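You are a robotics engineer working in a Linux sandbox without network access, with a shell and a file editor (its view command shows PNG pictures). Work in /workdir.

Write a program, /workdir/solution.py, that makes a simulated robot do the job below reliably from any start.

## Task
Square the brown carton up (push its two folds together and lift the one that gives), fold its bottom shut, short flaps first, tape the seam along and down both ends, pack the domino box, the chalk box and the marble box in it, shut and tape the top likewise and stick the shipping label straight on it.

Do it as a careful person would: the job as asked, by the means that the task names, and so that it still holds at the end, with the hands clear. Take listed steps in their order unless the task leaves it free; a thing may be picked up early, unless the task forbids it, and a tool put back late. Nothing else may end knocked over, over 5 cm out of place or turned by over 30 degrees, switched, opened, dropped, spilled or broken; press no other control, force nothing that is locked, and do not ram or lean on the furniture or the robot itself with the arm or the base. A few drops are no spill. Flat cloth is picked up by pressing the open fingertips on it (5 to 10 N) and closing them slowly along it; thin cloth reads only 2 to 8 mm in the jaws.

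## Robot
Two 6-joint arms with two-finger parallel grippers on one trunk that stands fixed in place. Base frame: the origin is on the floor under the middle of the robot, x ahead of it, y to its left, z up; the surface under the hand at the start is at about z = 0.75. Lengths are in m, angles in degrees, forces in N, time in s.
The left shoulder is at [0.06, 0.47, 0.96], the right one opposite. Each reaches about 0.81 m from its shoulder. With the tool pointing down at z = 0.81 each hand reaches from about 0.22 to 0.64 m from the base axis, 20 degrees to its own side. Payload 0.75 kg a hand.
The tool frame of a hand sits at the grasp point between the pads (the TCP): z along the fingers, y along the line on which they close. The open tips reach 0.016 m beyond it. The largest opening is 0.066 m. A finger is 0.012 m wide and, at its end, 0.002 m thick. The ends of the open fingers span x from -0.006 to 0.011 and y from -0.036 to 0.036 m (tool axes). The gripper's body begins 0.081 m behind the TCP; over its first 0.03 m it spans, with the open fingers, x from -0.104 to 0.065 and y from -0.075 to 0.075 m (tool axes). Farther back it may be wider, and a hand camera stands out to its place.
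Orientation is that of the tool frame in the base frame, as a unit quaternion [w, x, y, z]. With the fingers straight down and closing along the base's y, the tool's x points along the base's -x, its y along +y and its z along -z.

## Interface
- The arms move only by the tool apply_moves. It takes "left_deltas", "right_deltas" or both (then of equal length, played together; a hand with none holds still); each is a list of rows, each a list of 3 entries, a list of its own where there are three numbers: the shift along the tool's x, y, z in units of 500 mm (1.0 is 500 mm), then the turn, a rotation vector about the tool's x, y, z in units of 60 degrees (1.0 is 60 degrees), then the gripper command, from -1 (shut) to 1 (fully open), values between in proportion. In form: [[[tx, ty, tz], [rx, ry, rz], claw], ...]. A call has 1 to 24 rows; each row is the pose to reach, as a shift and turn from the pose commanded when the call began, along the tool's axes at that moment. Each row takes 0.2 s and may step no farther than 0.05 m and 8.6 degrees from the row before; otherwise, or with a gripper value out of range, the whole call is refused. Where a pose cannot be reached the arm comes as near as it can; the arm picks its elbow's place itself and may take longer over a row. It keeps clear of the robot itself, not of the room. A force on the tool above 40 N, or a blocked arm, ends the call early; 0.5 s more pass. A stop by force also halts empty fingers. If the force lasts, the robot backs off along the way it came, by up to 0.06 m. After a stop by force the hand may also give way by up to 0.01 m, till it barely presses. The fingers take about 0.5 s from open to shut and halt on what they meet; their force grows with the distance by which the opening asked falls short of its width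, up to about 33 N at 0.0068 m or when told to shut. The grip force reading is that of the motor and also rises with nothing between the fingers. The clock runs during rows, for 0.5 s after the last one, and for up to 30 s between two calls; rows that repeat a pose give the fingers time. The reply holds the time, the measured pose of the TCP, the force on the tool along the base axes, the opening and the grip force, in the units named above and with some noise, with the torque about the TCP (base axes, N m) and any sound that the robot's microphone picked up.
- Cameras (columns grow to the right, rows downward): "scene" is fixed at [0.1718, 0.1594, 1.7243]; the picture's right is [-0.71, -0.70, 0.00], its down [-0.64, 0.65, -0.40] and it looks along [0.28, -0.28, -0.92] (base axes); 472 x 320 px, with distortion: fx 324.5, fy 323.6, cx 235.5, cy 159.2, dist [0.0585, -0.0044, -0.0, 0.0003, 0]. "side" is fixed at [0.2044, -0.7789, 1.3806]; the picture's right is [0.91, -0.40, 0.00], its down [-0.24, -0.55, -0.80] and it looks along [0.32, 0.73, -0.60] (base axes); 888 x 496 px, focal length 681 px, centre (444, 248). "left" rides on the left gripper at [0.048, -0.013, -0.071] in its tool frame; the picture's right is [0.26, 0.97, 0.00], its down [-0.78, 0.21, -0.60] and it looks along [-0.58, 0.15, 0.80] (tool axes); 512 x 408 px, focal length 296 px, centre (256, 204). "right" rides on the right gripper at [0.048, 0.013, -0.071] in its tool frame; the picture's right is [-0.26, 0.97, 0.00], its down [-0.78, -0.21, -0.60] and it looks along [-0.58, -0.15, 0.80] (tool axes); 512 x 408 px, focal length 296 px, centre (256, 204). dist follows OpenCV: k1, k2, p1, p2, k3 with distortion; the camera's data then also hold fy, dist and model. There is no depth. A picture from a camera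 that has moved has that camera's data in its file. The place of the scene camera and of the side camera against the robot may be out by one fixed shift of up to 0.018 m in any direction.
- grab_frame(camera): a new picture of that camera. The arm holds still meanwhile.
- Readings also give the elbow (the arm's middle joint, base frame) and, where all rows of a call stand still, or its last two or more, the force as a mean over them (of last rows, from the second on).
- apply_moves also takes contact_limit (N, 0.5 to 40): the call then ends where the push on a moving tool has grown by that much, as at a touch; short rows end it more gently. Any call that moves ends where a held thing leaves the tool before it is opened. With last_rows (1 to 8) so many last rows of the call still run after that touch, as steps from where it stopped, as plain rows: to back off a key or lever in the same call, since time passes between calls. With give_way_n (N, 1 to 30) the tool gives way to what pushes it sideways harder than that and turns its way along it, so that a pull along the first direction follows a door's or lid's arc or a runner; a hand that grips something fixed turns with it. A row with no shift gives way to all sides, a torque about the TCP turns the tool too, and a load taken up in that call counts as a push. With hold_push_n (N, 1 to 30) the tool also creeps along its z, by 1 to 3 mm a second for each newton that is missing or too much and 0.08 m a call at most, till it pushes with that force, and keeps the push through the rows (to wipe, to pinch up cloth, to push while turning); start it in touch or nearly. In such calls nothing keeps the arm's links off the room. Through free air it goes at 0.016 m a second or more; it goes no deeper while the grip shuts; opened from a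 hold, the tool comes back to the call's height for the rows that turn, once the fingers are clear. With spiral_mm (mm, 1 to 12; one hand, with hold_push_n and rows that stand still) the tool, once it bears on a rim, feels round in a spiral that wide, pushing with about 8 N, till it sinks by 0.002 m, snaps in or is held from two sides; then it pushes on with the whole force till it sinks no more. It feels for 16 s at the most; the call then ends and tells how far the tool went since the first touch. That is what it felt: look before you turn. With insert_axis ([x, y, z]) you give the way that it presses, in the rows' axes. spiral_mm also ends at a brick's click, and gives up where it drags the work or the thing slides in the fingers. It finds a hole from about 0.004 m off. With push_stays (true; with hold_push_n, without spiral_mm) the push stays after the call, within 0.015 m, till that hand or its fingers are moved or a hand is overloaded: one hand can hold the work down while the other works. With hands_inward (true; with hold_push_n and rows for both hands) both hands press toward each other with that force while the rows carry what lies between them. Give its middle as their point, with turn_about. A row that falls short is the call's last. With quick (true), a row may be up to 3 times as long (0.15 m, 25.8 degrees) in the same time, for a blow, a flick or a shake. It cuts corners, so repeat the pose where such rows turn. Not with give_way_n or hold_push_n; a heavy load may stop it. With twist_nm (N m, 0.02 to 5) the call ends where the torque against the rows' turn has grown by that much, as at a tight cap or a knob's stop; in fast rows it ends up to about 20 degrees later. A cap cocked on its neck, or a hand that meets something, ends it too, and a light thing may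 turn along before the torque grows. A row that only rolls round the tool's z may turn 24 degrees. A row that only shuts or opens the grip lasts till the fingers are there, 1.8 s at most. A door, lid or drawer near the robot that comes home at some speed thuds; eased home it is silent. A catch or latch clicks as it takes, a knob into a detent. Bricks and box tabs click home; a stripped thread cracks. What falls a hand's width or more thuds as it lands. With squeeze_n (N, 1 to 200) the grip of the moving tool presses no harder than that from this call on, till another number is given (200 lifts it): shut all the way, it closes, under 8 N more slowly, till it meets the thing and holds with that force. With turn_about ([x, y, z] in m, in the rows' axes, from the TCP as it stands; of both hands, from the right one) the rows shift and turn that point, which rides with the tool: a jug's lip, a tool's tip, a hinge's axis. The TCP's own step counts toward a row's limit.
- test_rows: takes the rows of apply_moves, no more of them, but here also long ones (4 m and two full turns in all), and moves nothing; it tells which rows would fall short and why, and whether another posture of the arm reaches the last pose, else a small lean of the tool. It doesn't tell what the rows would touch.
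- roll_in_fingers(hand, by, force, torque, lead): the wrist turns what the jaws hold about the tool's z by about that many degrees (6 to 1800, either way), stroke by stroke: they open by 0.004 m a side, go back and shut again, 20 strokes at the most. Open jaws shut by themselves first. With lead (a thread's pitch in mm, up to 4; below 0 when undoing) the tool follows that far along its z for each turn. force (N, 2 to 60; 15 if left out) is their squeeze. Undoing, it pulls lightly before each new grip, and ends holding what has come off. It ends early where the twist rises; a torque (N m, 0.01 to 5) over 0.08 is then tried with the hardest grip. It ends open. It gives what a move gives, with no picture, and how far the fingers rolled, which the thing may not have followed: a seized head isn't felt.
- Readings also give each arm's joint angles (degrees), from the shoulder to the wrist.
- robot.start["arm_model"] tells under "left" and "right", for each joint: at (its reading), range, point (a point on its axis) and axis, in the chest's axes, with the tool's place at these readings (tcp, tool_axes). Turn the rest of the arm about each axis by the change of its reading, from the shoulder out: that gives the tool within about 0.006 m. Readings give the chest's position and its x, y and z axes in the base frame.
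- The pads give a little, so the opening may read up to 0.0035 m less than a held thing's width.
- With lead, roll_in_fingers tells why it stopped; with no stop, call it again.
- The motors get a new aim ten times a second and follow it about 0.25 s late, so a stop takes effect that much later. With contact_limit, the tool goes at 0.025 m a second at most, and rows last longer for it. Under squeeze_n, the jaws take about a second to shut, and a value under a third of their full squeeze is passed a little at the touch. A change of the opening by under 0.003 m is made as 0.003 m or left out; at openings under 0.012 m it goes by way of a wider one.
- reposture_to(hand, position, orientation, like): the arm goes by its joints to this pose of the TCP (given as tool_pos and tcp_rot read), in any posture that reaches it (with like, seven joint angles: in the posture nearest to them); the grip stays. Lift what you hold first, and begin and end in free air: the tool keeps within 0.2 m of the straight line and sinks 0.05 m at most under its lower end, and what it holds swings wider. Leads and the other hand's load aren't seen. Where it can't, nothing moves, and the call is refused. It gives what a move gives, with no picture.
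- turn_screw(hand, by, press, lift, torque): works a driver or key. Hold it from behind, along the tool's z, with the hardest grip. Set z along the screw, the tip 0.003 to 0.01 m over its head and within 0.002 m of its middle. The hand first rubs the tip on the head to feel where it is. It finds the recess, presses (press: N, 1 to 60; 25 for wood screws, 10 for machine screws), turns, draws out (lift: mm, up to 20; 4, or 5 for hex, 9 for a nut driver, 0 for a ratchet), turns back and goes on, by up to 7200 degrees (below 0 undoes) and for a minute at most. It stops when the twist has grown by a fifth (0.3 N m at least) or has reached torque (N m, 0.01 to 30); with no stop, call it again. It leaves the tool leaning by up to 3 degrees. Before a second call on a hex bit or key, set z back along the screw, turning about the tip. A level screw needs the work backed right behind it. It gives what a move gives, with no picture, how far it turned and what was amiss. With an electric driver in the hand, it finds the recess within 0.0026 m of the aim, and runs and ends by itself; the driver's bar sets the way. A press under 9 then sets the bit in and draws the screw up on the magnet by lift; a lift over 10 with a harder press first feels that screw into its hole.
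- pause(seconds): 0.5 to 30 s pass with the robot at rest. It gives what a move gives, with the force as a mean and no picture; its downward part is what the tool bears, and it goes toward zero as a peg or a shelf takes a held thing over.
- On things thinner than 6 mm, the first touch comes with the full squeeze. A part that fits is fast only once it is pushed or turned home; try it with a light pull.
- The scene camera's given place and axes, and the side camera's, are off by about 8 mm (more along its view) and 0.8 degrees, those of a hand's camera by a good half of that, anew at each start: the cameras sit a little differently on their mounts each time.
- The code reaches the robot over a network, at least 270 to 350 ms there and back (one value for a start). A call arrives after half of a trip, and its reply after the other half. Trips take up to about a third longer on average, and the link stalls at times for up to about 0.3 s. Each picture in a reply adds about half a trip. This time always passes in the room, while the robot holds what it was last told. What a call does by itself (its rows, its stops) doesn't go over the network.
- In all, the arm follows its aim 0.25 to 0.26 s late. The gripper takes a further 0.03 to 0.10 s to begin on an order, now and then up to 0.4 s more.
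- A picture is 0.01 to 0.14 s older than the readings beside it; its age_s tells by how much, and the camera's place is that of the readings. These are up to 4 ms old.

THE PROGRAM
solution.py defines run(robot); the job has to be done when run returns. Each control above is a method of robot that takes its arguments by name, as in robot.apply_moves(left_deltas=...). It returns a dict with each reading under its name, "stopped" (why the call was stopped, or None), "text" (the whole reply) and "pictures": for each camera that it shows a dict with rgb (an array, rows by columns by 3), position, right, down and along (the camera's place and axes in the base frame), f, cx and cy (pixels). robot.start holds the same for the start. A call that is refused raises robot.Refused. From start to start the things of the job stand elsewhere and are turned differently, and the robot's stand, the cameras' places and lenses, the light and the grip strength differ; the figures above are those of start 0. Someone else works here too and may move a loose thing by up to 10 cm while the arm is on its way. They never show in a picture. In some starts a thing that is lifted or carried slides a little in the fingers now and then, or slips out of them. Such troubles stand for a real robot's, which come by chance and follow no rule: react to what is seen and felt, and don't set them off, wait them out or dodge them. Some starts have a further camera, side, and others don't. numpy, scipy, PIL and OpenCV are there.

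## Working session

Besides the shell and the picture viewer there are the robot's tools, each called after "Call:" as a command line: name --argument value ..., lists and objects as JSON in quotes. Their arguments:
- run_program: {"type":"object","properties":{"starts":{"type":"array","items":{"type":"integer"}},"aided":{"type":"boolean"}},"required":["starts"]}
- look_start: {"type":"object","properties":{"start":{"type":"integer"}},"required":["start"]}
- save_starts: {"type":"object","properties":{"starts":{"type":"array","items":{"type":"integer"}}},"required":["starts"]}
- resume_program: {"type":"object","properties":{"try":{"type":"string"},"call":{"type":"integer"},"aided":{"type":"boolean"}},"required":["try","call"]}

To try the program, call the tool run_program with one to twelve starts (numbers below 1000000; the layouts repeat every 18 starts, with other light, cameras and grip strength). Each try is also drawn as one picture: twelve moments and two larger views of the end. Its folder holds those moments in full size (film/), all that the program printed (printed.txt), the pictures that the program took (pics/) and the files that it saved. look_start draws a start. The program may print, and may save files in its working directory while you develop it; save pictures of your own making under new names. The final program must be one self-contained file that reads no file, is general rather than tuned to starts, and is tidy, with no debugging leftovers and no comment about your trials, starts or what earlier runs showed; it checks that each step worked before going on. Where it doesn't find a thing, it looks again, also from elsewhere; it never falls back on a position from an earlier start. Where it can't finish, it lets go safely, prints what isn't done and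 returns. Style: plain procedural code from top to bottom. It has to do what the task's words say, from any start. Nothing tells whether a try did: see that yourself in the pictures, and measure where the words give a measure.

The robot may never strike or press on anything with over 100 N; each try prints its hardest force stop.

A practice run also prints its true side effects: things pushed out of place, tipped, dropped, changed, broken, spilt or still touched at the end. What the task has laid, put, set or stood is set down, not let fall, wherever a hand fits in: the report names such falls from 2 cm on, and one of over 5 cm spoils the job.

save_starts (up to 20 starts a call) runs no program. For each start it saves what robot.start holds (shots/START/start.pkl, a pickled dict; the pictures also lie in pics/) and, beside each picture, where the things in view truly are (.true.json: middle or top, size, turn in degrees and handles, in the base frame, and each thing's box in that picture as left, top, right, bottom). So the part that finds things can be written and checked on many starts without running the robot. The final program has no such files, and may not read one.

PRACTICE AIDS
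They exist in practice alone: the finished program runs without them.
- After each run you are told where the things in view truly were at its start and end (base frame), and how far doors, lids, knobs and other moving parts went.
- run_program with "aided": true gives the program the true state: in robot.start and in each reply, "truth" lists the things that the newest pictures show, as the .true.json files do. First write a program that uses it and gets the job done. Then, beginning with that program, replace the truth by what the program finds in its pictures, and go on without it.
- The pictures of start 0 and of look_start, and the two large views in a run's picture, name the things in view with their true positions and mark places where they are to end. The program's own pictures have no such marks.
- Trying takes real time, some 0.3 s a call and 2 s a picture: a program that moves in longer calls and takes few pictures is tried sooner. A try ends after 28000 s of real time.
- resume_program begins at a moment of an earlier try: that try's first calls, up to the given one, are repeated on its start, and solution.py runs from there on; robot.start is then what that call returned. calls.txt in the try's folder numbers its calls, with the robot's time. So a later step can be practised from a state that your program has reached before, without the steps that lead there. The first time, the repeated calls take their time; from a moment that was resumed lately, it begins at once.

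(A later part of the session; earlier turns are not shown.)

View /workdir/v/a.png

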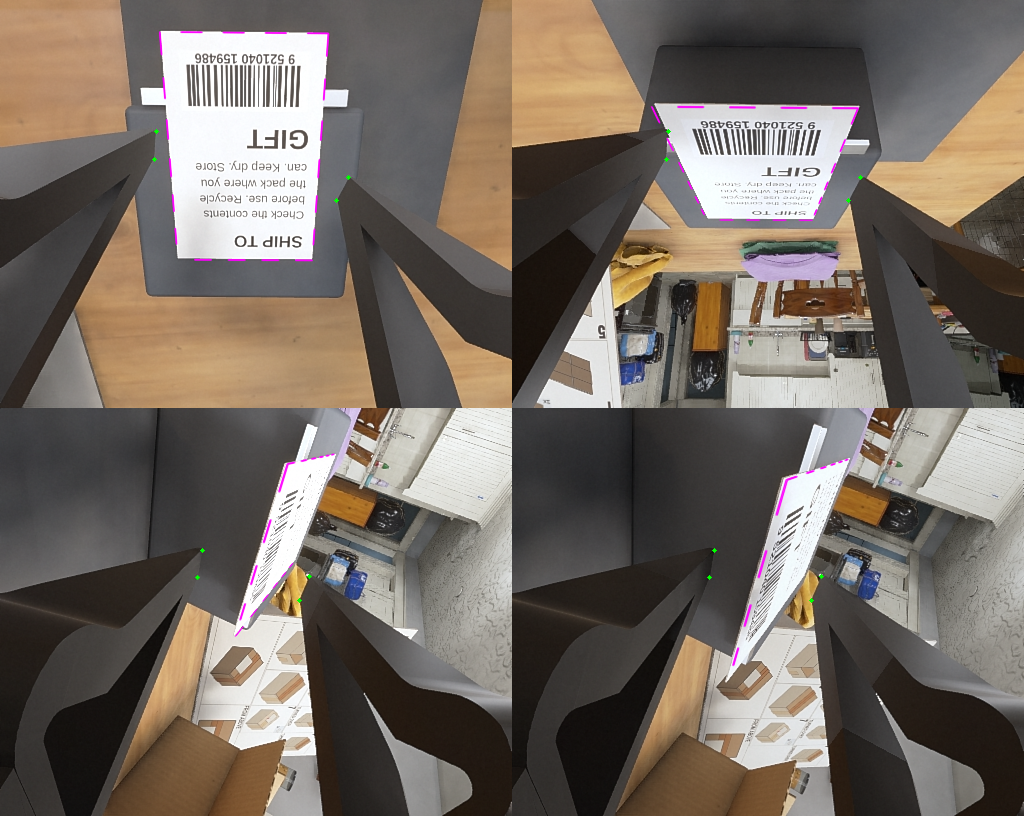

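```bash
cd /workdir && wc -l src/*.py dev/*.py | tail -80
```

```text
   314 src/a_base.py
   152 src/b_calib.py
    73 src/c_room.py
   147 src/d_vision.py
    43 dev/ba1.py
    34 dev/ba2.py
    38 dev/ba3.py
     7 dev/crop.py
   145 dev/dbg.py
    48 dev/design.py
    37 dev/dry.py
    11 dev/e1.py
    19 dev/e10.py
    28 dev/e11.py
    26 dev/e12.py
    22 dev/e13.py
    35 dev/e14.py
    18 dev/e15.py
    19 dev/e16.py
    10 dev/e17.py
    12 dev/e18.py
    23 dev/e19.py
    26 dev/e2.py
    15 dev/e20.py
    20 dev/e21.py
    26 dev/e22.py
    45 dev/e23.py
    39 dev/e24.py
    32 dev/e25.py
    30 dev/e26.py
    25 dev/e27.py
    15 dev/e28.py
    41 dev/e29.py
    27 dev/e3.py
    25 dev/e30.py
    14 dev/e31.py
    12 dev/e32.py
    16 dev/e33.py
    11 dev/e34.py
    21 dev/e35.py
     9 dev/e36.py
    25 dev/e37.py
    30 dev/e38.py
    19 dev/e39.py
    51 dev/e4.py
    32 dev/e40.py
    33 dev/e41.py
    15 dev/e42.py
    61 dev/e5.py
    39 dev/e6.py
     6 dev/e7.py
    22 dev/e8.py
    19 dev/e9.py
    45 dev/kin.py
    16 dev/lay.py
    77 dev/lib0.py
    12 dev/mont.py
    21 dev/mosaic0.py
     7 dev/t.py
    34 dev/u.py
    17 dev/vis0.py
  2291 total
```

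```bash
cd /workdir && cat src/a_base.py
```

```text
import cv2
import numpy as np
from scipy.spatial.distance import cdist
from scipy.spatial.transform import Rotation

HANDS = ('left', 'right')
X, Y, Z = np.eye(3)
S = {}          # what is known: the robot, its last readings, its calibration, the things


class Failed(Exception):
    """A step of the job that could not be done."""


# ---------------------------------------------------------------- geometry

def sind(a):
    return np.sin(np.radians(a))


def cosd(a):
    return np.cos(np.radians(a))


def norm(v):
    return float(np.linalg.norm(v))


def unit(v):
    return np.asarray(v, float) / norm(v)


def wrap(a, period=360):
    return (a + period / 2) % period - period / 2


def heading(a):
    return np.array([cosd(a), sind(a), 0.0])


def yaw_of(v):
    return float(np.degrees(np.arctan2(v[1], v[0])))


def turn(degrees):
    """Rotation matrix of a rotation vector in degrees."""
    return cv2.Rodrigues(np.radians(np.array(degrees, float)))[0]


def turn_of(R):
    return np.degrees(Rotation.from_matrix(R).as_rotvec())


def axes_zy(z, y):
    """Tool axes with the fingers along z, closing as near along y as can be."""
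    z = unit(z)
    y = unit(y - z * np.dot(y, z))
    return np.column_stack([np.cross(y, z), y, z])


def axes_zx(z, x):
    z = unit(z)
    x = unit(x - z * np.dot(x, z))
    return np.column_stack([x, np.cross(z, x), z])


def placed(point, R, offset):
    """The tool pose that brings the tool's point `offset` to `point`."""
    return point - R @ np.asarray(offset, float), R


# ---------------------------------------------------------------- the arms

LIMITS = np.array([[-175, 175], [-104, 70], [2, 178], [-175, 175], [-105, 126], [-175, 175]], float)
STIFFNESS = np.array([3.7, 3.7, 3.7, 0.9, 1.7, 0.18])      # N m for a degree
UPPER, FORE, HAND, BEND = 0.30594, 0.3, 0.1997, 11.31
SIDE = {'left': -1, 'right': 1}
TIP = 0.016


def about_z(a):
    c, s = cosd(a), sind(a)
    return np.array([[c, -s, 0], [s, c, 0], [0, 0, 1.0]])


def about_y(a):
    c, s = cosd(a), sind(a)
    return np.array([[c, 0, s], [0, 1.0, 0], [-s, 0, c]])


def shoulder(hand):
    return np.array([0.06, -SIDE[hand] * 0.47, 0.96])


def links(hand, q):
    """Elbow, wrist, TCP and tool axes at the joint angles q."""
    s = SIDE[hand]
    A = about_z(s * q[0])
    B = A @ about_y(q[1] + q[2])
    R = B @ about_z(s * q[3]) @ about_y(q[4]) @ about_z(s * q[5])
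    elbow = shoulder(hand) + A @ about_y(q[1] + BEND)[:, 2] * UPPER
    wrist = elbow + B[:, 2] * FORE
    return elbow, wrist, wrist + R[:, 2] * HAND, R


def forward(hand, q):
    return links(hand, q)[2:]


def inverse(hand, p, R, near=None, margin=0.0):
    """Joint angles for a tool pose, in the posture nearest to `near`; None if there are none."""
    s = SIDE[hand]
    d = p - R[:, 2] * HAND - shoulder(hand)
    reach = norm(d)
    if not 0.1 < reach < UPPER + FORE - 0.002 - margin * 0.002:
        return None
    azimuth = yaw_of(d)
    down = np.degrees(np.arccos(d[2] / reach))
    q2 = down - BEND - np.degrees(np.arccos((UPPER ** 2 + reach ** 2 - FORE ** 2) / (2 * UPPER * reach)))
    pitch = down + np.degrees(np.arccos((FORE ** 2 + reach ** 2 - UPPER ** 2) / (2 * FORE * reach)))
    W = (about_z(azimuth) @ about_y(pitch)).T @ R
    found = []
    for f in (1, -1):
        q = np.array([s * azimuth, q2, pitch - q2, s * yaw_of(f * W[:, 2]),
                      f * np.degrees(np.arccos(np.clip(W[2, 2], -1, 1))), s * yaw_of([-f * W[2, 0], f * W[2, 1]])])
        if (q >= LIMITS[:, 0] + margin).all() and (q <= LIMITS[:, 1] - margin).all():
            found.append(q)
    near = np.array([30, 0, 90, 0, 90, 0]) if near is None else near
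    return min(found, key=lambda q: np.abs(q - near).sum()) if found else None


def read_pose(hand):
    w, x, y, z = S['read'][hand + '_tcp_rot']
    return np.array(S['read'][hand + '_tool_pos']), Rotation.from_quat([x, y, z, w]).as_matrix()


def read_joints(hand):
    coarse = np.delete(S['read'][hand + '_joint angles'], 2)
    fine = inverse(hand, *read_pose(hand), near=coarse)
    return coarse if fine is None or np.abs(fine - coarse).max() > 0.5 else fine


def joints(hand):
    """The true joint angles: the readings plus their calibrated offsets."""
    return read_joints(hand) + S[hand]['offset']


def pose(hand):
    return forward(hand, joints(hand))


def aim(hand):
    """What the hand was last told: position, axes, grip and push."""
    return (*forward(hand, S[hand]['aim']), S[hand]['grip'], S[hand]['push'])


def gap(hand):
    return S['read'][hand + '_finger_gap']


def claw(width):
    return float(np.clip(2 * width / 0.066 - 1, -1, 1))


def call(name, **arguments):
    reply = getattr(S['robot'], name)(**arguments)
    if 'time' in reply:
        S['read'] = reply
    return reply


def trailing(hand, q, way):
    """How far the soft joints stay behind their command when they move in the senses `way`."""
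    elbow, wrist, tcp, _ = links(hand, q)
    out = heading(SIDE[hand] * q[0])
    load = 9.81 * np.dot(0.85 * elbow + 0.99 * wrist + 0.36 * tcp - 2.2 * shoulder(hand), out)
    friction = np.array([0.17, 0.1 + 0.16 * load, 0.32, 0.23, 0.29, 0.23]) * S[hand]['friction']
    return friction * way + np.array([0, -0.06 - 0.17 * load, -0.5, 0.05, 0.12, 0])


def yielding(hand, q, forces):
    """How far the soft joints give way where the hand exerts forces: a list of (force, its point in tool axes)."""
    elbow, wrist, tcp, R = links(hand, q)
    s = SIDE[hand]
    across, fore = about_z(s * q[0])[:, 1], unit(wrist - elbow)
    axes = np.array([s * Z, across, across, s * fore, turn(fore * s * q[3]) @ across, s * R[:, 2]])
    origins = np.array([shoulder(hand), shoulder(hand), elbow, wrist, wrist, wrist])
    return sum((axes * np.cross(tcp + R @ point - origins, force)).sum(1) for force, point in forces) / STIFFNESS


def sync(hand):
    """Command the pose where the arm stands, so that the commanded pose is known exactly."""
    reading = S['read']
    S[hand].update(command=read_pose(hand), aim=joints(hand), way=np.zeros(6), push=np.zeros(3))
    try:
        call('reposture_to', hand=hand, position=list(reading[hand + '_tool_pos']),
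             orientation=list(reading[hand + '_tcp_rot']), like=list(reading[hand + '_joint angles']))
    except S['robot'].Refused:
        pass


def rows_of(hand, commands):
    p0, R0 = S[hand]['command']
    return [[(R0.T @ (p - p0) / 0.5).tolist(), (turn_of(R0.T @ R) / 60).tolist(), float(g)] for p, R, g in commands]


def empty(hand):
    """Note that a hand holds nothing and pushes with its fingertips."""
    S[hand].update(point=np.array([0, 0, TIP]), weight=(np.zeros(3), np.zeros(3)), load=None)


def play(tracks, **options):
    """Run lists of (true joint angles, grip, push) for one or both arms. False if the robot stopped early."""
    commands = {hand: [] for hand in tracks}
    last = {hand: S[hand]['command'] for hand in tracks}
    for hand in tracks:
        S[hand]['aim'] = joints(hand)
    for k in range(max(len(track) for track in tracks.values())):
        goal, parts = {}, 1
        for hand, track in tracks.items():
            q, grip, push = track[min(k, len(track) - 1)]
            arm = S[hand]
            arm['way'] = np.clip(arm['way'] + (q - arm['aim']) / 0.25, -1, 1)
            arm.update(aim=q, grip=grip, push=push)
            given = yielding(hand, q, [(push, arm['point']), arm['weight']])
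            p, R = forward(hand, q - arm['offset'] + trailing(hand, q, arm['way']) + given)
            goal[hand] = p, turn_of(last[hand][1].T @ R)
            parts = max(parts, int(norm(p - last[hand][0]) / 0.049) + 1, int(norm(goal[hand][1]) / 8.4) + 1)
        for hand, (p, spin) in goal.items():
            p0, R0 = last[hand]
            commands[hand] += [(p0 + (p - p0) * i / parts, R0 @ turn(spin * i / parts), S[hand]['grip'])
                               for i in range(1, parts + 1)]
            last[hand] = commands[hand][-1][:2]
    for k in range(0, len(commands[hand]), 24):
        reply = call('apply_moves', **{h + '_deltas': rows_of(h, c[k:k + 24]) for h, c in commands.items()}, **options)
        for hand in tracks:
            S[hand]['command'] = commands[hand][k:k + 24][-1][:2]
        if reply['stopped'] or 'out of reach' in reply['text']:
            for hand in tracks:
                sync(hand)
            return False
    return True


def track_of(hand, poses):
    """Joint angles, grip and push along a list of (position, axes[, grip[, push]])."""
    q, grip, track = S[hand]['aim'], S[hand]['grip'], []
    for target in poses:
        q, before = inverse(hand, target[0], target[1], near=q), q
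        if q is None or (track and np.abs(q - before).max() > 60):
            raise Failed(f'the {hand} hand cannot reach {np.round(target[0], 3)}')
        grip = target[2] if len(target) > 2 else grip
        track.append((q, grip, target[3] if len(target) > 3 else np.zeros(3)))
    return track


def follow(hold=0, left=None, right=None, **options):
    """Move along lists of poses, one for each row."""
    lists = {hand: poses for hand, poses in zip(HANDS, (left, right)) if poses}
    return play({hand: track_of(hand, poses + poses[-1:] * hold) for hand, poses in lists.items()}, **options)


def between(a, b, count):
    """Poses from a to b. The grip is b's from the first; a push grows or fades on the way."""
    spin = turn_of(a[1].T @ b[1])
    pushes = [end[3] if len(end) > 3 else np.zeros(3) for end in (a, b)]
    return [(a[0] + (b[0] - a[0]) * f, a[1] @ turn(spin * f), *b[2:3],
             *([pushes[0] + (pushes[1] - pushes[0]) * f] if len(b) > 2 else [])) for f in np.arange(1, count + 1) / count]


def rows_needed(a, b, step):
    return int(max(norm(b[0] - a[0]) / step, norm(turn_of(a[1].T @ b[1])) / min(7, step * 250))) + 1


def move(left=None, right=None, step=0.035, **options):
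    """Move one or both tools in a straight line to (position, axes[, grip])."""
    goals = {hand: goal for hand, goal in zip(HANDS, (left, right)) if goal is not None}
    count = max(rows_needed(aim(hand), goal, step) for hand, goal in goals.items())
    return follow(**{hand: between(aim(hand), goal, count) for hand, goal in goals.items()}, **options)


def shift(hand, by, push=None, **options):
    p, R, grip, _ = aim(hand)
    return move(**{hand: (p + by, R, grip, np.zeros(3) if push is None else push)}, **options)


def set_grip(hand, grip, hold=2, **options):
    return play({hand: [(S[hand]['aim'], grip, S[hand]['push'])] * (1 + hold)}, **options)


def swing_joints(goals, step=0.04, **options):
    """Move by the joints to (joint angles, grip) for one or both arms."""
    count = 1
    for hand, (q, _) in goals.items():
        way = [forward(hand, S[hand]['aim'] + (q - S[hand]['aim']) * s) for s in np.linspace(0, 1, 11)]
        count = max(count, 1 + int(10 * max(max(norm(a[0] - b[0]) / step, norm(turn_of(a[1].T @ b[1])) / (190 * step))
                                            for a, b in zip(way, way[1:]))))
    return play({hand: [(S[hand]['aim'] + (q - S[hand]['aim']) * i / count, grip, np.zeros(3)) for i in range(1, count + 1)]
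                 for hand, (q, grip) in goals.items()}, **options)


def swing(left=None, right=None, **options):
    goals = {hand: track_of(hand, [goal])[0][:2] for hand, goal in zip(HANDS, (left, right)) if goal is not None}
    return swing_joints(goals, **options)


def reposture(hand, q):
    """Let the robot take an arm to the true joint angles q by its own way, also into another posture."""
    arm = S[hand]
    told = q - arm['offset'] + trailing(hand, q, np.zeros(6)) + yielding(hand, q, [arm['weight']])
    p, R = forward(hand, told)
    call('reposture_to', hand=hand, position=p.tolist(), like=np.insert(told, 2, 0).tolist(),
         orientation=np.roll(Rotation.from_matrix(R).as_quat(), 1).tolist())
    arm.update(command=(p, R), aim=q, way=np.zeros(6), push=np.zeros(3))
```

```bash
cd /workdir && cat src/b_calib.py src/c_room.py src/d_vision.py
```

```text
# ---------------------------------------------------------------- cameras and their calibration

SURVEY = {
    'left': [[67, 0, 110, -21, 75, 52], [67, -5, 112, -21, 53, 111], [38, 30, 58, 7, 93, 89],
             [0, 19, 117, 78, 80, 24], [33, 6, 128, 97, 45, 23], [-9, 8, 131, 79, 69, -12],
             [38, 29, 65, 18, 89, -50], [18, 15, 82, 14, 88, -94], [72, 0, 109, -34, 90, -26]],
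    'right': [[39, 21, 68, 5, 102, 79], [56, 8, 102, -24, 70, 96], [53, -16, 121, 26, 43, 61],
              [72, 6, 117, -42, 93, 9], [71, 8, 119, -56, 70, -5], [24, 19, 83, 14, 80, -82],
              [37, 34, 45, 3, 115, -58], [-2, 26, 107, 72, 85, -4], [-19, -6, 133, 56, 65, 3]]}


def begin(robot):
    S.update(robot=robot, read=robot.start, table=0.75)
    for hand in HANDS:
        p, R = read_pose(hand)
        shot = robot.start['pictures'][hand]
        Rc = Rotation.from_matrix(np.column_stack([shot['right'], shot['down'], shot['along']])).as_matrix()
        S[hand] = dict(offset=np.zeros(6), friction=np.ones(6), grip=1.0,
                       mount=(R.T @ (shot['position'] - p), R.T @ Rc))
    for hand in HANDS:
        empty(hand)
        sync(hand)


def camera_pose(hand, q, mount):
    p, R = forward(hand, q)
    return p + R @ mount[0], R @ mount[1]


def picture(hand):
    """A picture from a hand, with its camera's calibrated place."""
    shot = call('grab_frame', camera=hand)['pictures'][hand]
    p, R = camera_pose(hand, joints(hand), S[hand]['mount'])
    return dict(rgb=np.asarray(shot['rgb'], np.uint8), p=p, R=R, f=shot['f'], c=np.array([shot['cx'], shot['cy']]) - 0.5,
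                hand=hand, q=read_joints(hand), tool=pose(hand), gap=gap(hand))


def project(shot, points):
    local = (np.asarray(points, float) - shot['p']) @ shot['R']
    return shot['c'] + shot['f'] * local[..., :2] / np.maximum(local[..., 2:], 1e-3)


def rays(shot, pixels):
    flat = (np.asarray(pixels, float) - shot['c']) / shot['f']
    return np.concatenate([flat, np.ones(flat.shape[:-1] + (1,))], -1) @ shot['R'].T


def on_level(shot, pixels, z):
    d = rays(shot, pixels)
    return shot['p'] + d * ((z - shot['p'][2]) / np.minimum(d[..., 2], -1e-3))[..., None]


def feature_tracks(shots):
    """Spots of texture seen in three or more pictures: picture index, spot index, pixel, first guess of the spots."""
    sift = cv2.SIFT_create(2500, contrastThreshold=0.01)
    found = []
    for shot in shots:
        keys, words = sift.detectAndCompute(cv2.cvtColor(shot['rgb'], cv2.COLOR_RGB2GRAY), None)
        pixels = np.array([key.pt for key in keys]) - 0.25
        spots = on_level(shot, pixels, 0.76)
        keep = (spots[:, 0] > 0.15) & (spots[:, 0] < 1.0) & (np.abs(spots[:, 1]) < 0.7)
        found.append((pixels[keep], words[keep], spots[keep]))
    group = {}
    for i, (pa, wa, sa) in enumerate(found):
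        for j, (pb, wb, sb) in enumerate(found[:i]):
            pairs = np.array([(m[0].queryIdx, m[0].trainIdx) for m in cv2.BFMatcher().knnMatch(wa, wb, k=2)
                              if len(m) == 2 and m[0].distance < 0.78 * m[1].distance], int).reshape(-1, 2)
            a, b = pairs.T
            pairs = pairs[(np.linalg.norm(sa[a] - sb[b], axis=1) < 0.13) & (np.linalg.norm(pa[a] - pb[b], axis=1) > 4)]
            if len(pairs) < 12:
                continue
            _, good = cv2.findEssentialMat((pa[pairs[:, 0]] - shots[i]['c']) / shots[i]['f'],
                                           (pb[pairs[:, 1]] - shots[j]['c']) / shots[j]['f'],
                                           np.eye(3), cv2.RANSAC, 0.999, 1 / shots[i]['f'])
            if good is not None and (good > 0).sum() >= 12:
                for a, b in pairs[good.ravel() > 0]:
                    joined = group.get((i, a), {(i, a)}) | group.get((j, b), {(j, b)})
                    group.update({member: joined for member in joined})
    tracks = sorted({tuple(sorted(t)) for t in group.values() if len(t) >= 3 and len({i for i, _ in t}) == len(t)})
    if len(tracks) < 60:
        raise Failed('too little texture on the table to calibrate the arms')
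    return (np.array([i for t in tracks for i, _ in t]), np.array([n for n, t in enumerate(tracks) for _ in t]),
            np.array([found[i][0][k] for t in tracks for i, k in t]),
            np.array([np.median([found[i][2][k] for i, k in t], axis=0) for t in tracks]))


def corrected(hand, x):
    """Joint offsets and camera mount of one hand out of the vector of both hands' corrections."""
    x = x[:12] if hand == 'left' else x[12:]
    return x[:6], (S[hand]['mount'][0] + x[6:9] / 1000, S[hand]['mount'][1] @ turn(x[9:]))


def adjust(shots, tracks):
    """Bundle adjustment of the joint offsets, the camera mounts and the spots."""
    view, spot, pixels, first = tracks
    spread = np.array([2, 1, 1, 4, 2, 4, 5, 5, 5, 0.5, 0.5, 0.5] * 2)
    centre, focal = np.array([s['c'] for s in shots])[view], np.array([s['f'] for s in shots])[view, None]

    def misses(x, spots):
        fixes = {hand: corrected(hand, x) for hand in HANDS}
        places = [camera_pose(s['hand'], s['q'] + fixes[s['hand']][0], fixes[s['hand']][1]) for s in shots]
        local = np.einsum('nij,ni->nj', np.array([R for _, R in places])[view],
                          spots[spot] - np.array([p for p, _ in places])[view])
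        return centre + focal * local[:, :2] / local[:, 2:] - pixels

    x, spots = np.zeros(24), first.copy()
    for k in range(24):
        r = misses(x, spots)
        weight = 2 / np.sqrt(1 + (r ** 2).sum(1) / max(0.7, 30 * 0.75 ** k) ** 2)[:, None, None]
        Jx = np.stack([(misses(x + d, spots) - r) / 1e-4 for d in np.eye(24) * 1e-4], -1) * weight
        Js = np.stack([(misses(x, spots + d) - r) / 1e-6 for d in np.eye(3) * 1e-6], -1) * weight
        hold = 1 / (0.03 if k < 6 else 0.2) ** 2
        D, B, g = np.tile(np.eye(3) * hold, (len(spots), 1, 1)), np.zeros((len(spots), 3, 24)), (spots - first) * hold
        np.add.at(D, spot, np.einsum('nki,nkj->nij', Js, Js))
        np.add.at(B, spot, np.einsum('nki,nkj->nij', Js, Jx))
        np.add.at(g, spot, np.einsum('nki,nk->ni', Js, r * weight[..., 0]))
        D = np.linalg.inv(D)
        A = np.einsum('nki,nkj->ij', Jx, Jx) + np.diag(spread ** -2) - np.einsum('nki,nkj->ij', B, D @ B)
        step = -np.linalg.solve(A, np.einsum('nki,nk->i', Jx, r * weight[..., 0]) + x / spread ** 2
                                - np.einsum('nki,nk->i', D @ B, g))
        x = x + step
        spots = spots - np.einsum('nij,nj->ni', D, g + B @ step)
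    error = np.linalg.norm(misses(x, spots), axis=1)
    sure = (np.bincount(spot, error) / np.bincount(spot) < 0.8) & (np.sqrt(D[:, 2, 2]) < 0.002)
    return x, spots[sure], float(np.median(error))


def calibrate():
    """Look at the table from many sides and work out the true joint angles and camera places."""
    shots, lags = [], {hand: [] for hand in HANDS}
    for k in range(len(SURVEY['left'])):
        swing_joints({hand: (np.array(SURVEY[hand][k], float), 1.0) for hand in HANDS})
        call('pause', seconds=0.5)
        for hand in HANDS:
            arm = S[hand]
            lags[hand].append((trailing(hand, arm['aim'], arm['way']) - trailing(hand, arm['aim'], 0 * arm['way']),
                               arm['aim'] - joints(hand)))
            shots.append(picture(hand))
    x, spots, error = adjust(shots, feature_tracks(shots))
    for hand in HANDS:
        arm = S[hand]
        given, short = np.moveaxis(np.array(lags[hand]), 1, 0)
        arm['friction'] = 1 + (given * short).sum(0) / ((given ** 2).sum(0) + 0.4)
        arm['offset'], arm['mount'] = corrected(hand, x)
        arm['aim'] = arm['aim'] + arm['offset']
    for shot in shots:
        q = shot['q'] + S[shot['hand']]['offset']
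        shot['p'], shot['R'] = camera_pose(shot['hand'], q, S[shot['hand']]['mount'])
        shot['tool'] = forward(shot['hand'], q)
    S.update(survey=shots, spots=spots, error=error, lags=lags, x=x)


# ---------------------------------------------------------------- room to move

def block(centre, size, R=np.eye(3)):
    return np.array(centre, float), R, np.array(size, float) / 2


def outline(low, high, spacing=0.022):
    """Points along the edges of a box."""
    lines = [np.linspace(a, b, int(abs(b - a) / spacing) + 2) for a, b in zip(low, high)]
    grid = np.stack(np.meshgrid(*lines, indexing='ij'), -1).reshape(-1, 3)
    return grid[((grid == np.array(low)) | (grid == np.array(high))).sum(1) >= 2]


TRUNK = {'trunk plate': block([-0.07, 0, 0.80], [0.5, 1.4, 0.06]), 'trunk pole': block([0, 0, 1.3], [0.07, 0.07, 1.0])}
HOUSING = np.vstack([outline([-0.017, -0.075, -0.097], [0.017, 0.075, -0.078]),
                     outline([0.02, -0.03, -0.092], [0.068, 0.03, -0.068]),
                     outline([-0.104, -0.026, -0.14], [-0.035, 0.026, -0.09]),
                     outline([-0.035, -0.028, -0.24], [0.028, 0.028, -0.1], 0.035)])
FINGER = np.array([[x, y, z] for z, xs, ys in ((0.016, (-0.003, 0.008), (0.002,)), (-0.003, (-0.01, 0.013), (0, 0.01)),
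                                                 (-0.022, (-0.018, 0.019), (0, 0.018)), (-0.04, (-0.025, 0.025), (0.005, 0.025)),
                                                 (-0.06, (-0.025, 0.025), (0.005, 0.03))) for x in xs for y in ys])


def gripper_points(width):
    finger = FINGER + [0, width / 2, 0]
    return np.vstack([finger, finger * [1, -1, 1], HOUSING])


def body(hand, q, grip, load=None):
    """Points on a hand, its forearm and what it holds, with a radius for each."""
    elbow, wrist, p, R = links(hand, q)
    points = gripper_points((grip + 1) * 0.033)
    points = p + (points if load is None else np.vstack([points, load])) @ R.T
    return np.vstack([points, np.linspace(wrist, elbow, 9)]), np.r_[np.zeros(len(points)), np.full(9, 0.045)]


def distances(points, box):
    """Signed distances of points from a box."""
    d = np.abs((points - box[0]) @ box[1]) - box[2]
    return np.linalg.norm(np.maximum(d, 0), axis=-1) + np.minimum(d.max(-1), 0)


def clearances(solid, boxes):
    return {name: float((distances(solid[0], box) - solid[1]).min()) for name, box in boxes.items()}


def apart(a, b):
    return float((cdist(a[0], b[0]) - a[1][:, None] - b[1]).min())


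def joint_way(hand, poses, first):
    """Joint angles along the poses, beginning in the posture nearest to `first`; None where there is no such way."""
    way, q = [], first
    for target in poses:
        q = inverse(hand, target[0], target[1], near=q, margin=4)
        if q is None or (way and np.abs(q - way[-1]).max() > 110):
            return None
        way.append(q)
    return np.array(way)


def ease(way):
    """Degrees that a way keeps from the joints' ends and from a straight wrist or elbow."""
    return float(min((way - LIMITS[:, 0]).min(), (LIMITS[:, 1] - way).min(), np.abs(way[:, 4]).min() - 12,
                     way[:, 2].min() - 25))


def postures(hand, poses):
    """The ways along the poses with the wrist bent either way, the easier one first."""
    ways = [joint_way(hand, poses, np.array([0, 0, 0, 0, bend, 0])) for bend in (900, -900)]
    return sorted((way for way in ways if way is not None and abs(np.sign(way[:, 4]).sum()) == len(way)), key=ease, reverse=True)


# ---------------------------------------------------------------- fitting shapes to pictures

PIECE = 0.02        # edges are looked for in pieces about this long


def block_edges(box):
    """The edges of a block as pieces: an array of (start, end)."""
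    centre, R, half = box
    pieces = []
    for k in range(3):
        count = int(round(2 * half[k] / PIECE))
        if count:
            line = np.linspace(-half[k], half[k], count + 1)[:, None] * R[:, k]
            for i, j in ((1, 1), (1, -1), (-1, 1), (-1, -1)):
                points = centre + line + i * half[k - 1] * R[:, k - 1] + j * half[k - 2] * R[:, k - 2]
                pieces.append(np.stack([points[:-1], points[1:]], 1))
    return np.concatenate(pieces)


def line_edges(*corners):
    """A chain of straight lines as pieces."""
    chains = [np.linspace(a, b, int(norm(b - a) / PIECE) + 2) for a, b in zip(corners, corners[1:])]
    return np.concatenate([np.stack([chain[:-1], chain[1:]], 1) for chain in chains])


def shape_of(blocks):
    """A shape is a list of edge pieces with the blocks that may hide them."""
    return np.concatenate([block_edges(box) for box in blocks]), list(blocks)


def moved(shape, p, R):
    return p + shape[0] @ R.T, [(p + R @ centre, R @ axes, half) for centre, axes, half in shape[1]]


def hidden(eye, points, blocks):
    """Which points are hidden from the eye by the blocks."""
    out = np.zeros(len(points), bool)
    for centre, R, half in blocks:
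        start, way = (eye - centre) @ R, (points - eye) @ R + 1e-9
        a, b = (0.0004 - half - start) / way, (half - 0.0004 - start) / way
        near, far = np.minimum(a, b).max(1), np.maximum(a, b).min(1)
        out |= (near < far) & (near < 1) & (far > 0)
    return out


def free_view(shot):
    """The pixels of a picture that show neither the hand's own fingers, nor its load, nor the other arm."""
    if 'free' not in shot:
        free = np.zeros(shot['rgb'].shape[:2], np.uint8)
        free[3:-3, 3:-3] = 1
        for points in shot['masks']:
            points = points[(points - shot['p']) @ shot['R'][:, 2] > 0.012]
            if len(points) > 2:
                hull = cv2.convexHull(np.clip(project(shot, points), -3000, 3000).astype(np.int32))
                cv2.fillConvexPoly(free, hull, 0)
                cv2.polylines(free, [hull], True, 0, 20)
        shot['free'] = free
    return shot['free']


def slopes(shot, blur):
    """The colour steps across the picture's columns and rows, as relative changes."""
    if blur not in shot:
        level = np.log(shot['rgb'].astype(np.float32) + 25)
        level = cv2.GaussianBlur(level + 1.5 * (level - level.mean(2, keepdims=True)), (0, 0), blur)
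        shot[blur] = [cv2.Sobel(level, cv2.CV_32F, *way, ksize=1) * 1.25 * (blur + 0.5) for way in ((1, 0), (0, 1))]
    return shot[blur]


def sample(image, pixels):
    flat = pixels.reshape(-1, 2).astype(np.float32)
    padded = np.resize(flat, (len(flat) // 1000 + 1, 1000, 2))
    values = cv2.remap(image, padded, None, cv2.INTER_LINEAR).reshape(padded.size // 2, -1)
    return values[:len(flat)].reshape(pixels.shape[:-1] + (-1,))


def edge_strength(shot, pieces, blur, most=1.0):
    """How clearly each piece (..., 2, 3) lies on an edge of the picture, and how much it counts."""
    ends = project(shot, pieces)
    along = ends[..., 1, :] - ends[..., 0, :]
    length = np.linalg.norm(along, axis=-1) + 1e-6
    shares = np.array([0.25, 0.75] if blur > 2 else [0.125, 0.375, 0.625, 0.875])[:, None]
    pixels = ends[..., :1, :] + shares * along[..., None, :]
    right, down = (sample(image, pixels).mean(-2) for image in slopes(shot, blur))
    step = np.linalg.norm(right * along[..., 1:] - down * along[..., :1], axis=-1) / length
    seen = sample(free_view(shot), pixels).min((-1, -2)) * np.minimum(length / 10, 1)
    return np.log1p(np.minimum(step, most) / 0.03) - 0.7, seen


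def in_sight(shot, shape, others=()):
    middle = shape[0].mean(1)
    return ~hidden(shot['p'], middle, [*shape[1], *others]) & ((middle - shot['p']) @ shot['R'][:, 2] > 0.03)


def search(shots, shape, centre, yaws, reach, others=(), keep=4):
    """The likeliest (x, y, yaw) of a shape that is shifted by up to `reach` from `centre` and turned about it."""
    line = np.arange(-reach, reach + 0.001, 0.008)
    grid = np.stack(np.meshgrid(line + centre[0], line + centre[1], [0], indexing='ij'), -1).reshape(-1, 3)
    found = []
    for yaw in yaws:
        score = np.zeros(len(grid))
        for shot in shots:
            seen = in_sight(shot, moved(shape, np.r_[centre[:2], 0], about_z(yaw)), others)
            pieces = shape[0][seen][::1 + seen.sum() // 130] @ about_z(yaw).T
            if len(pieces):
                strength, weight = edge_strength(shot, (grid[:, None, None] + pieces).astype(np.float32), 3.5, 0.25)
                score += (strength * weight).sum(1) * seen.sum() / len(pieces)
        found += [(score[k], *grid[k, :2], yaw) for k in np.argsort(-score)[:12]]
    best = []
    for _, x, y, yaw in sorted(found, reverse=True):
        if len(best) < keep and all(np.hypot(x - b[0], y - b[1]) > 0.02 or abs(yaw - b[2]) > 12 for b in best):
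            best.append(np.array([x, y, yaw]))
    return best


def refine(shots, model, guess, steps, others=(), blurs=(3, 1.6, 0.9)):
    """Adjust a model's parameters till its edges lie on the pictures' edges.

    Gives the parameters, the edges' mean strength and their total strength."""
    x, steps = np.array(guess, float), np.array(steps, float)
    for blur in blurs:
        shape = model(x)
        seen = [in_sight(shot, shape, others) for shot in shots]
        rates = np.array([model(x + step)[0] - shape[0] for step in np.diag(steps)])

        def scores(changes):
            pieces = shape[0] + np.tensordot(changes, rates, 1)
            found = [edge_strength(shot, pieces[:, k], blur) for shot, k in zip(shots, seen) if k.any()]
            return sum((s * w).sum(1) for s, w in found), sum(w.sum(1) for _, w in found)

        if not any(k.any() for k in seen):
            return x, 0.0, 0.0
        change, random = np.zeros(len(x)), np.random.default_rng(0)
        for spread in blur * 0.5 * 0.72 ** np.arange(9):
            trials = change + spread * np.vstack([np.zeros(len(x)), np.eye(len(x)), -np.eye(len(x)),
                                                  random.normal(0, 0.8, (10 * len(x), len(x)))])
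            total, count = scores(trials)
            change = trials[np.argmax(total)]
        x = x + change * steps
    return x, float(total.max() / max(count[np.argmax(total)], 1)), float(total.max())


def level_model(shape):
    """The model of a shape that stands on the table at (x, y, yaw)."""
    return lambda x: moved(shape, np.array([x[0], x[1], 0]), about_z(x[2]))
```

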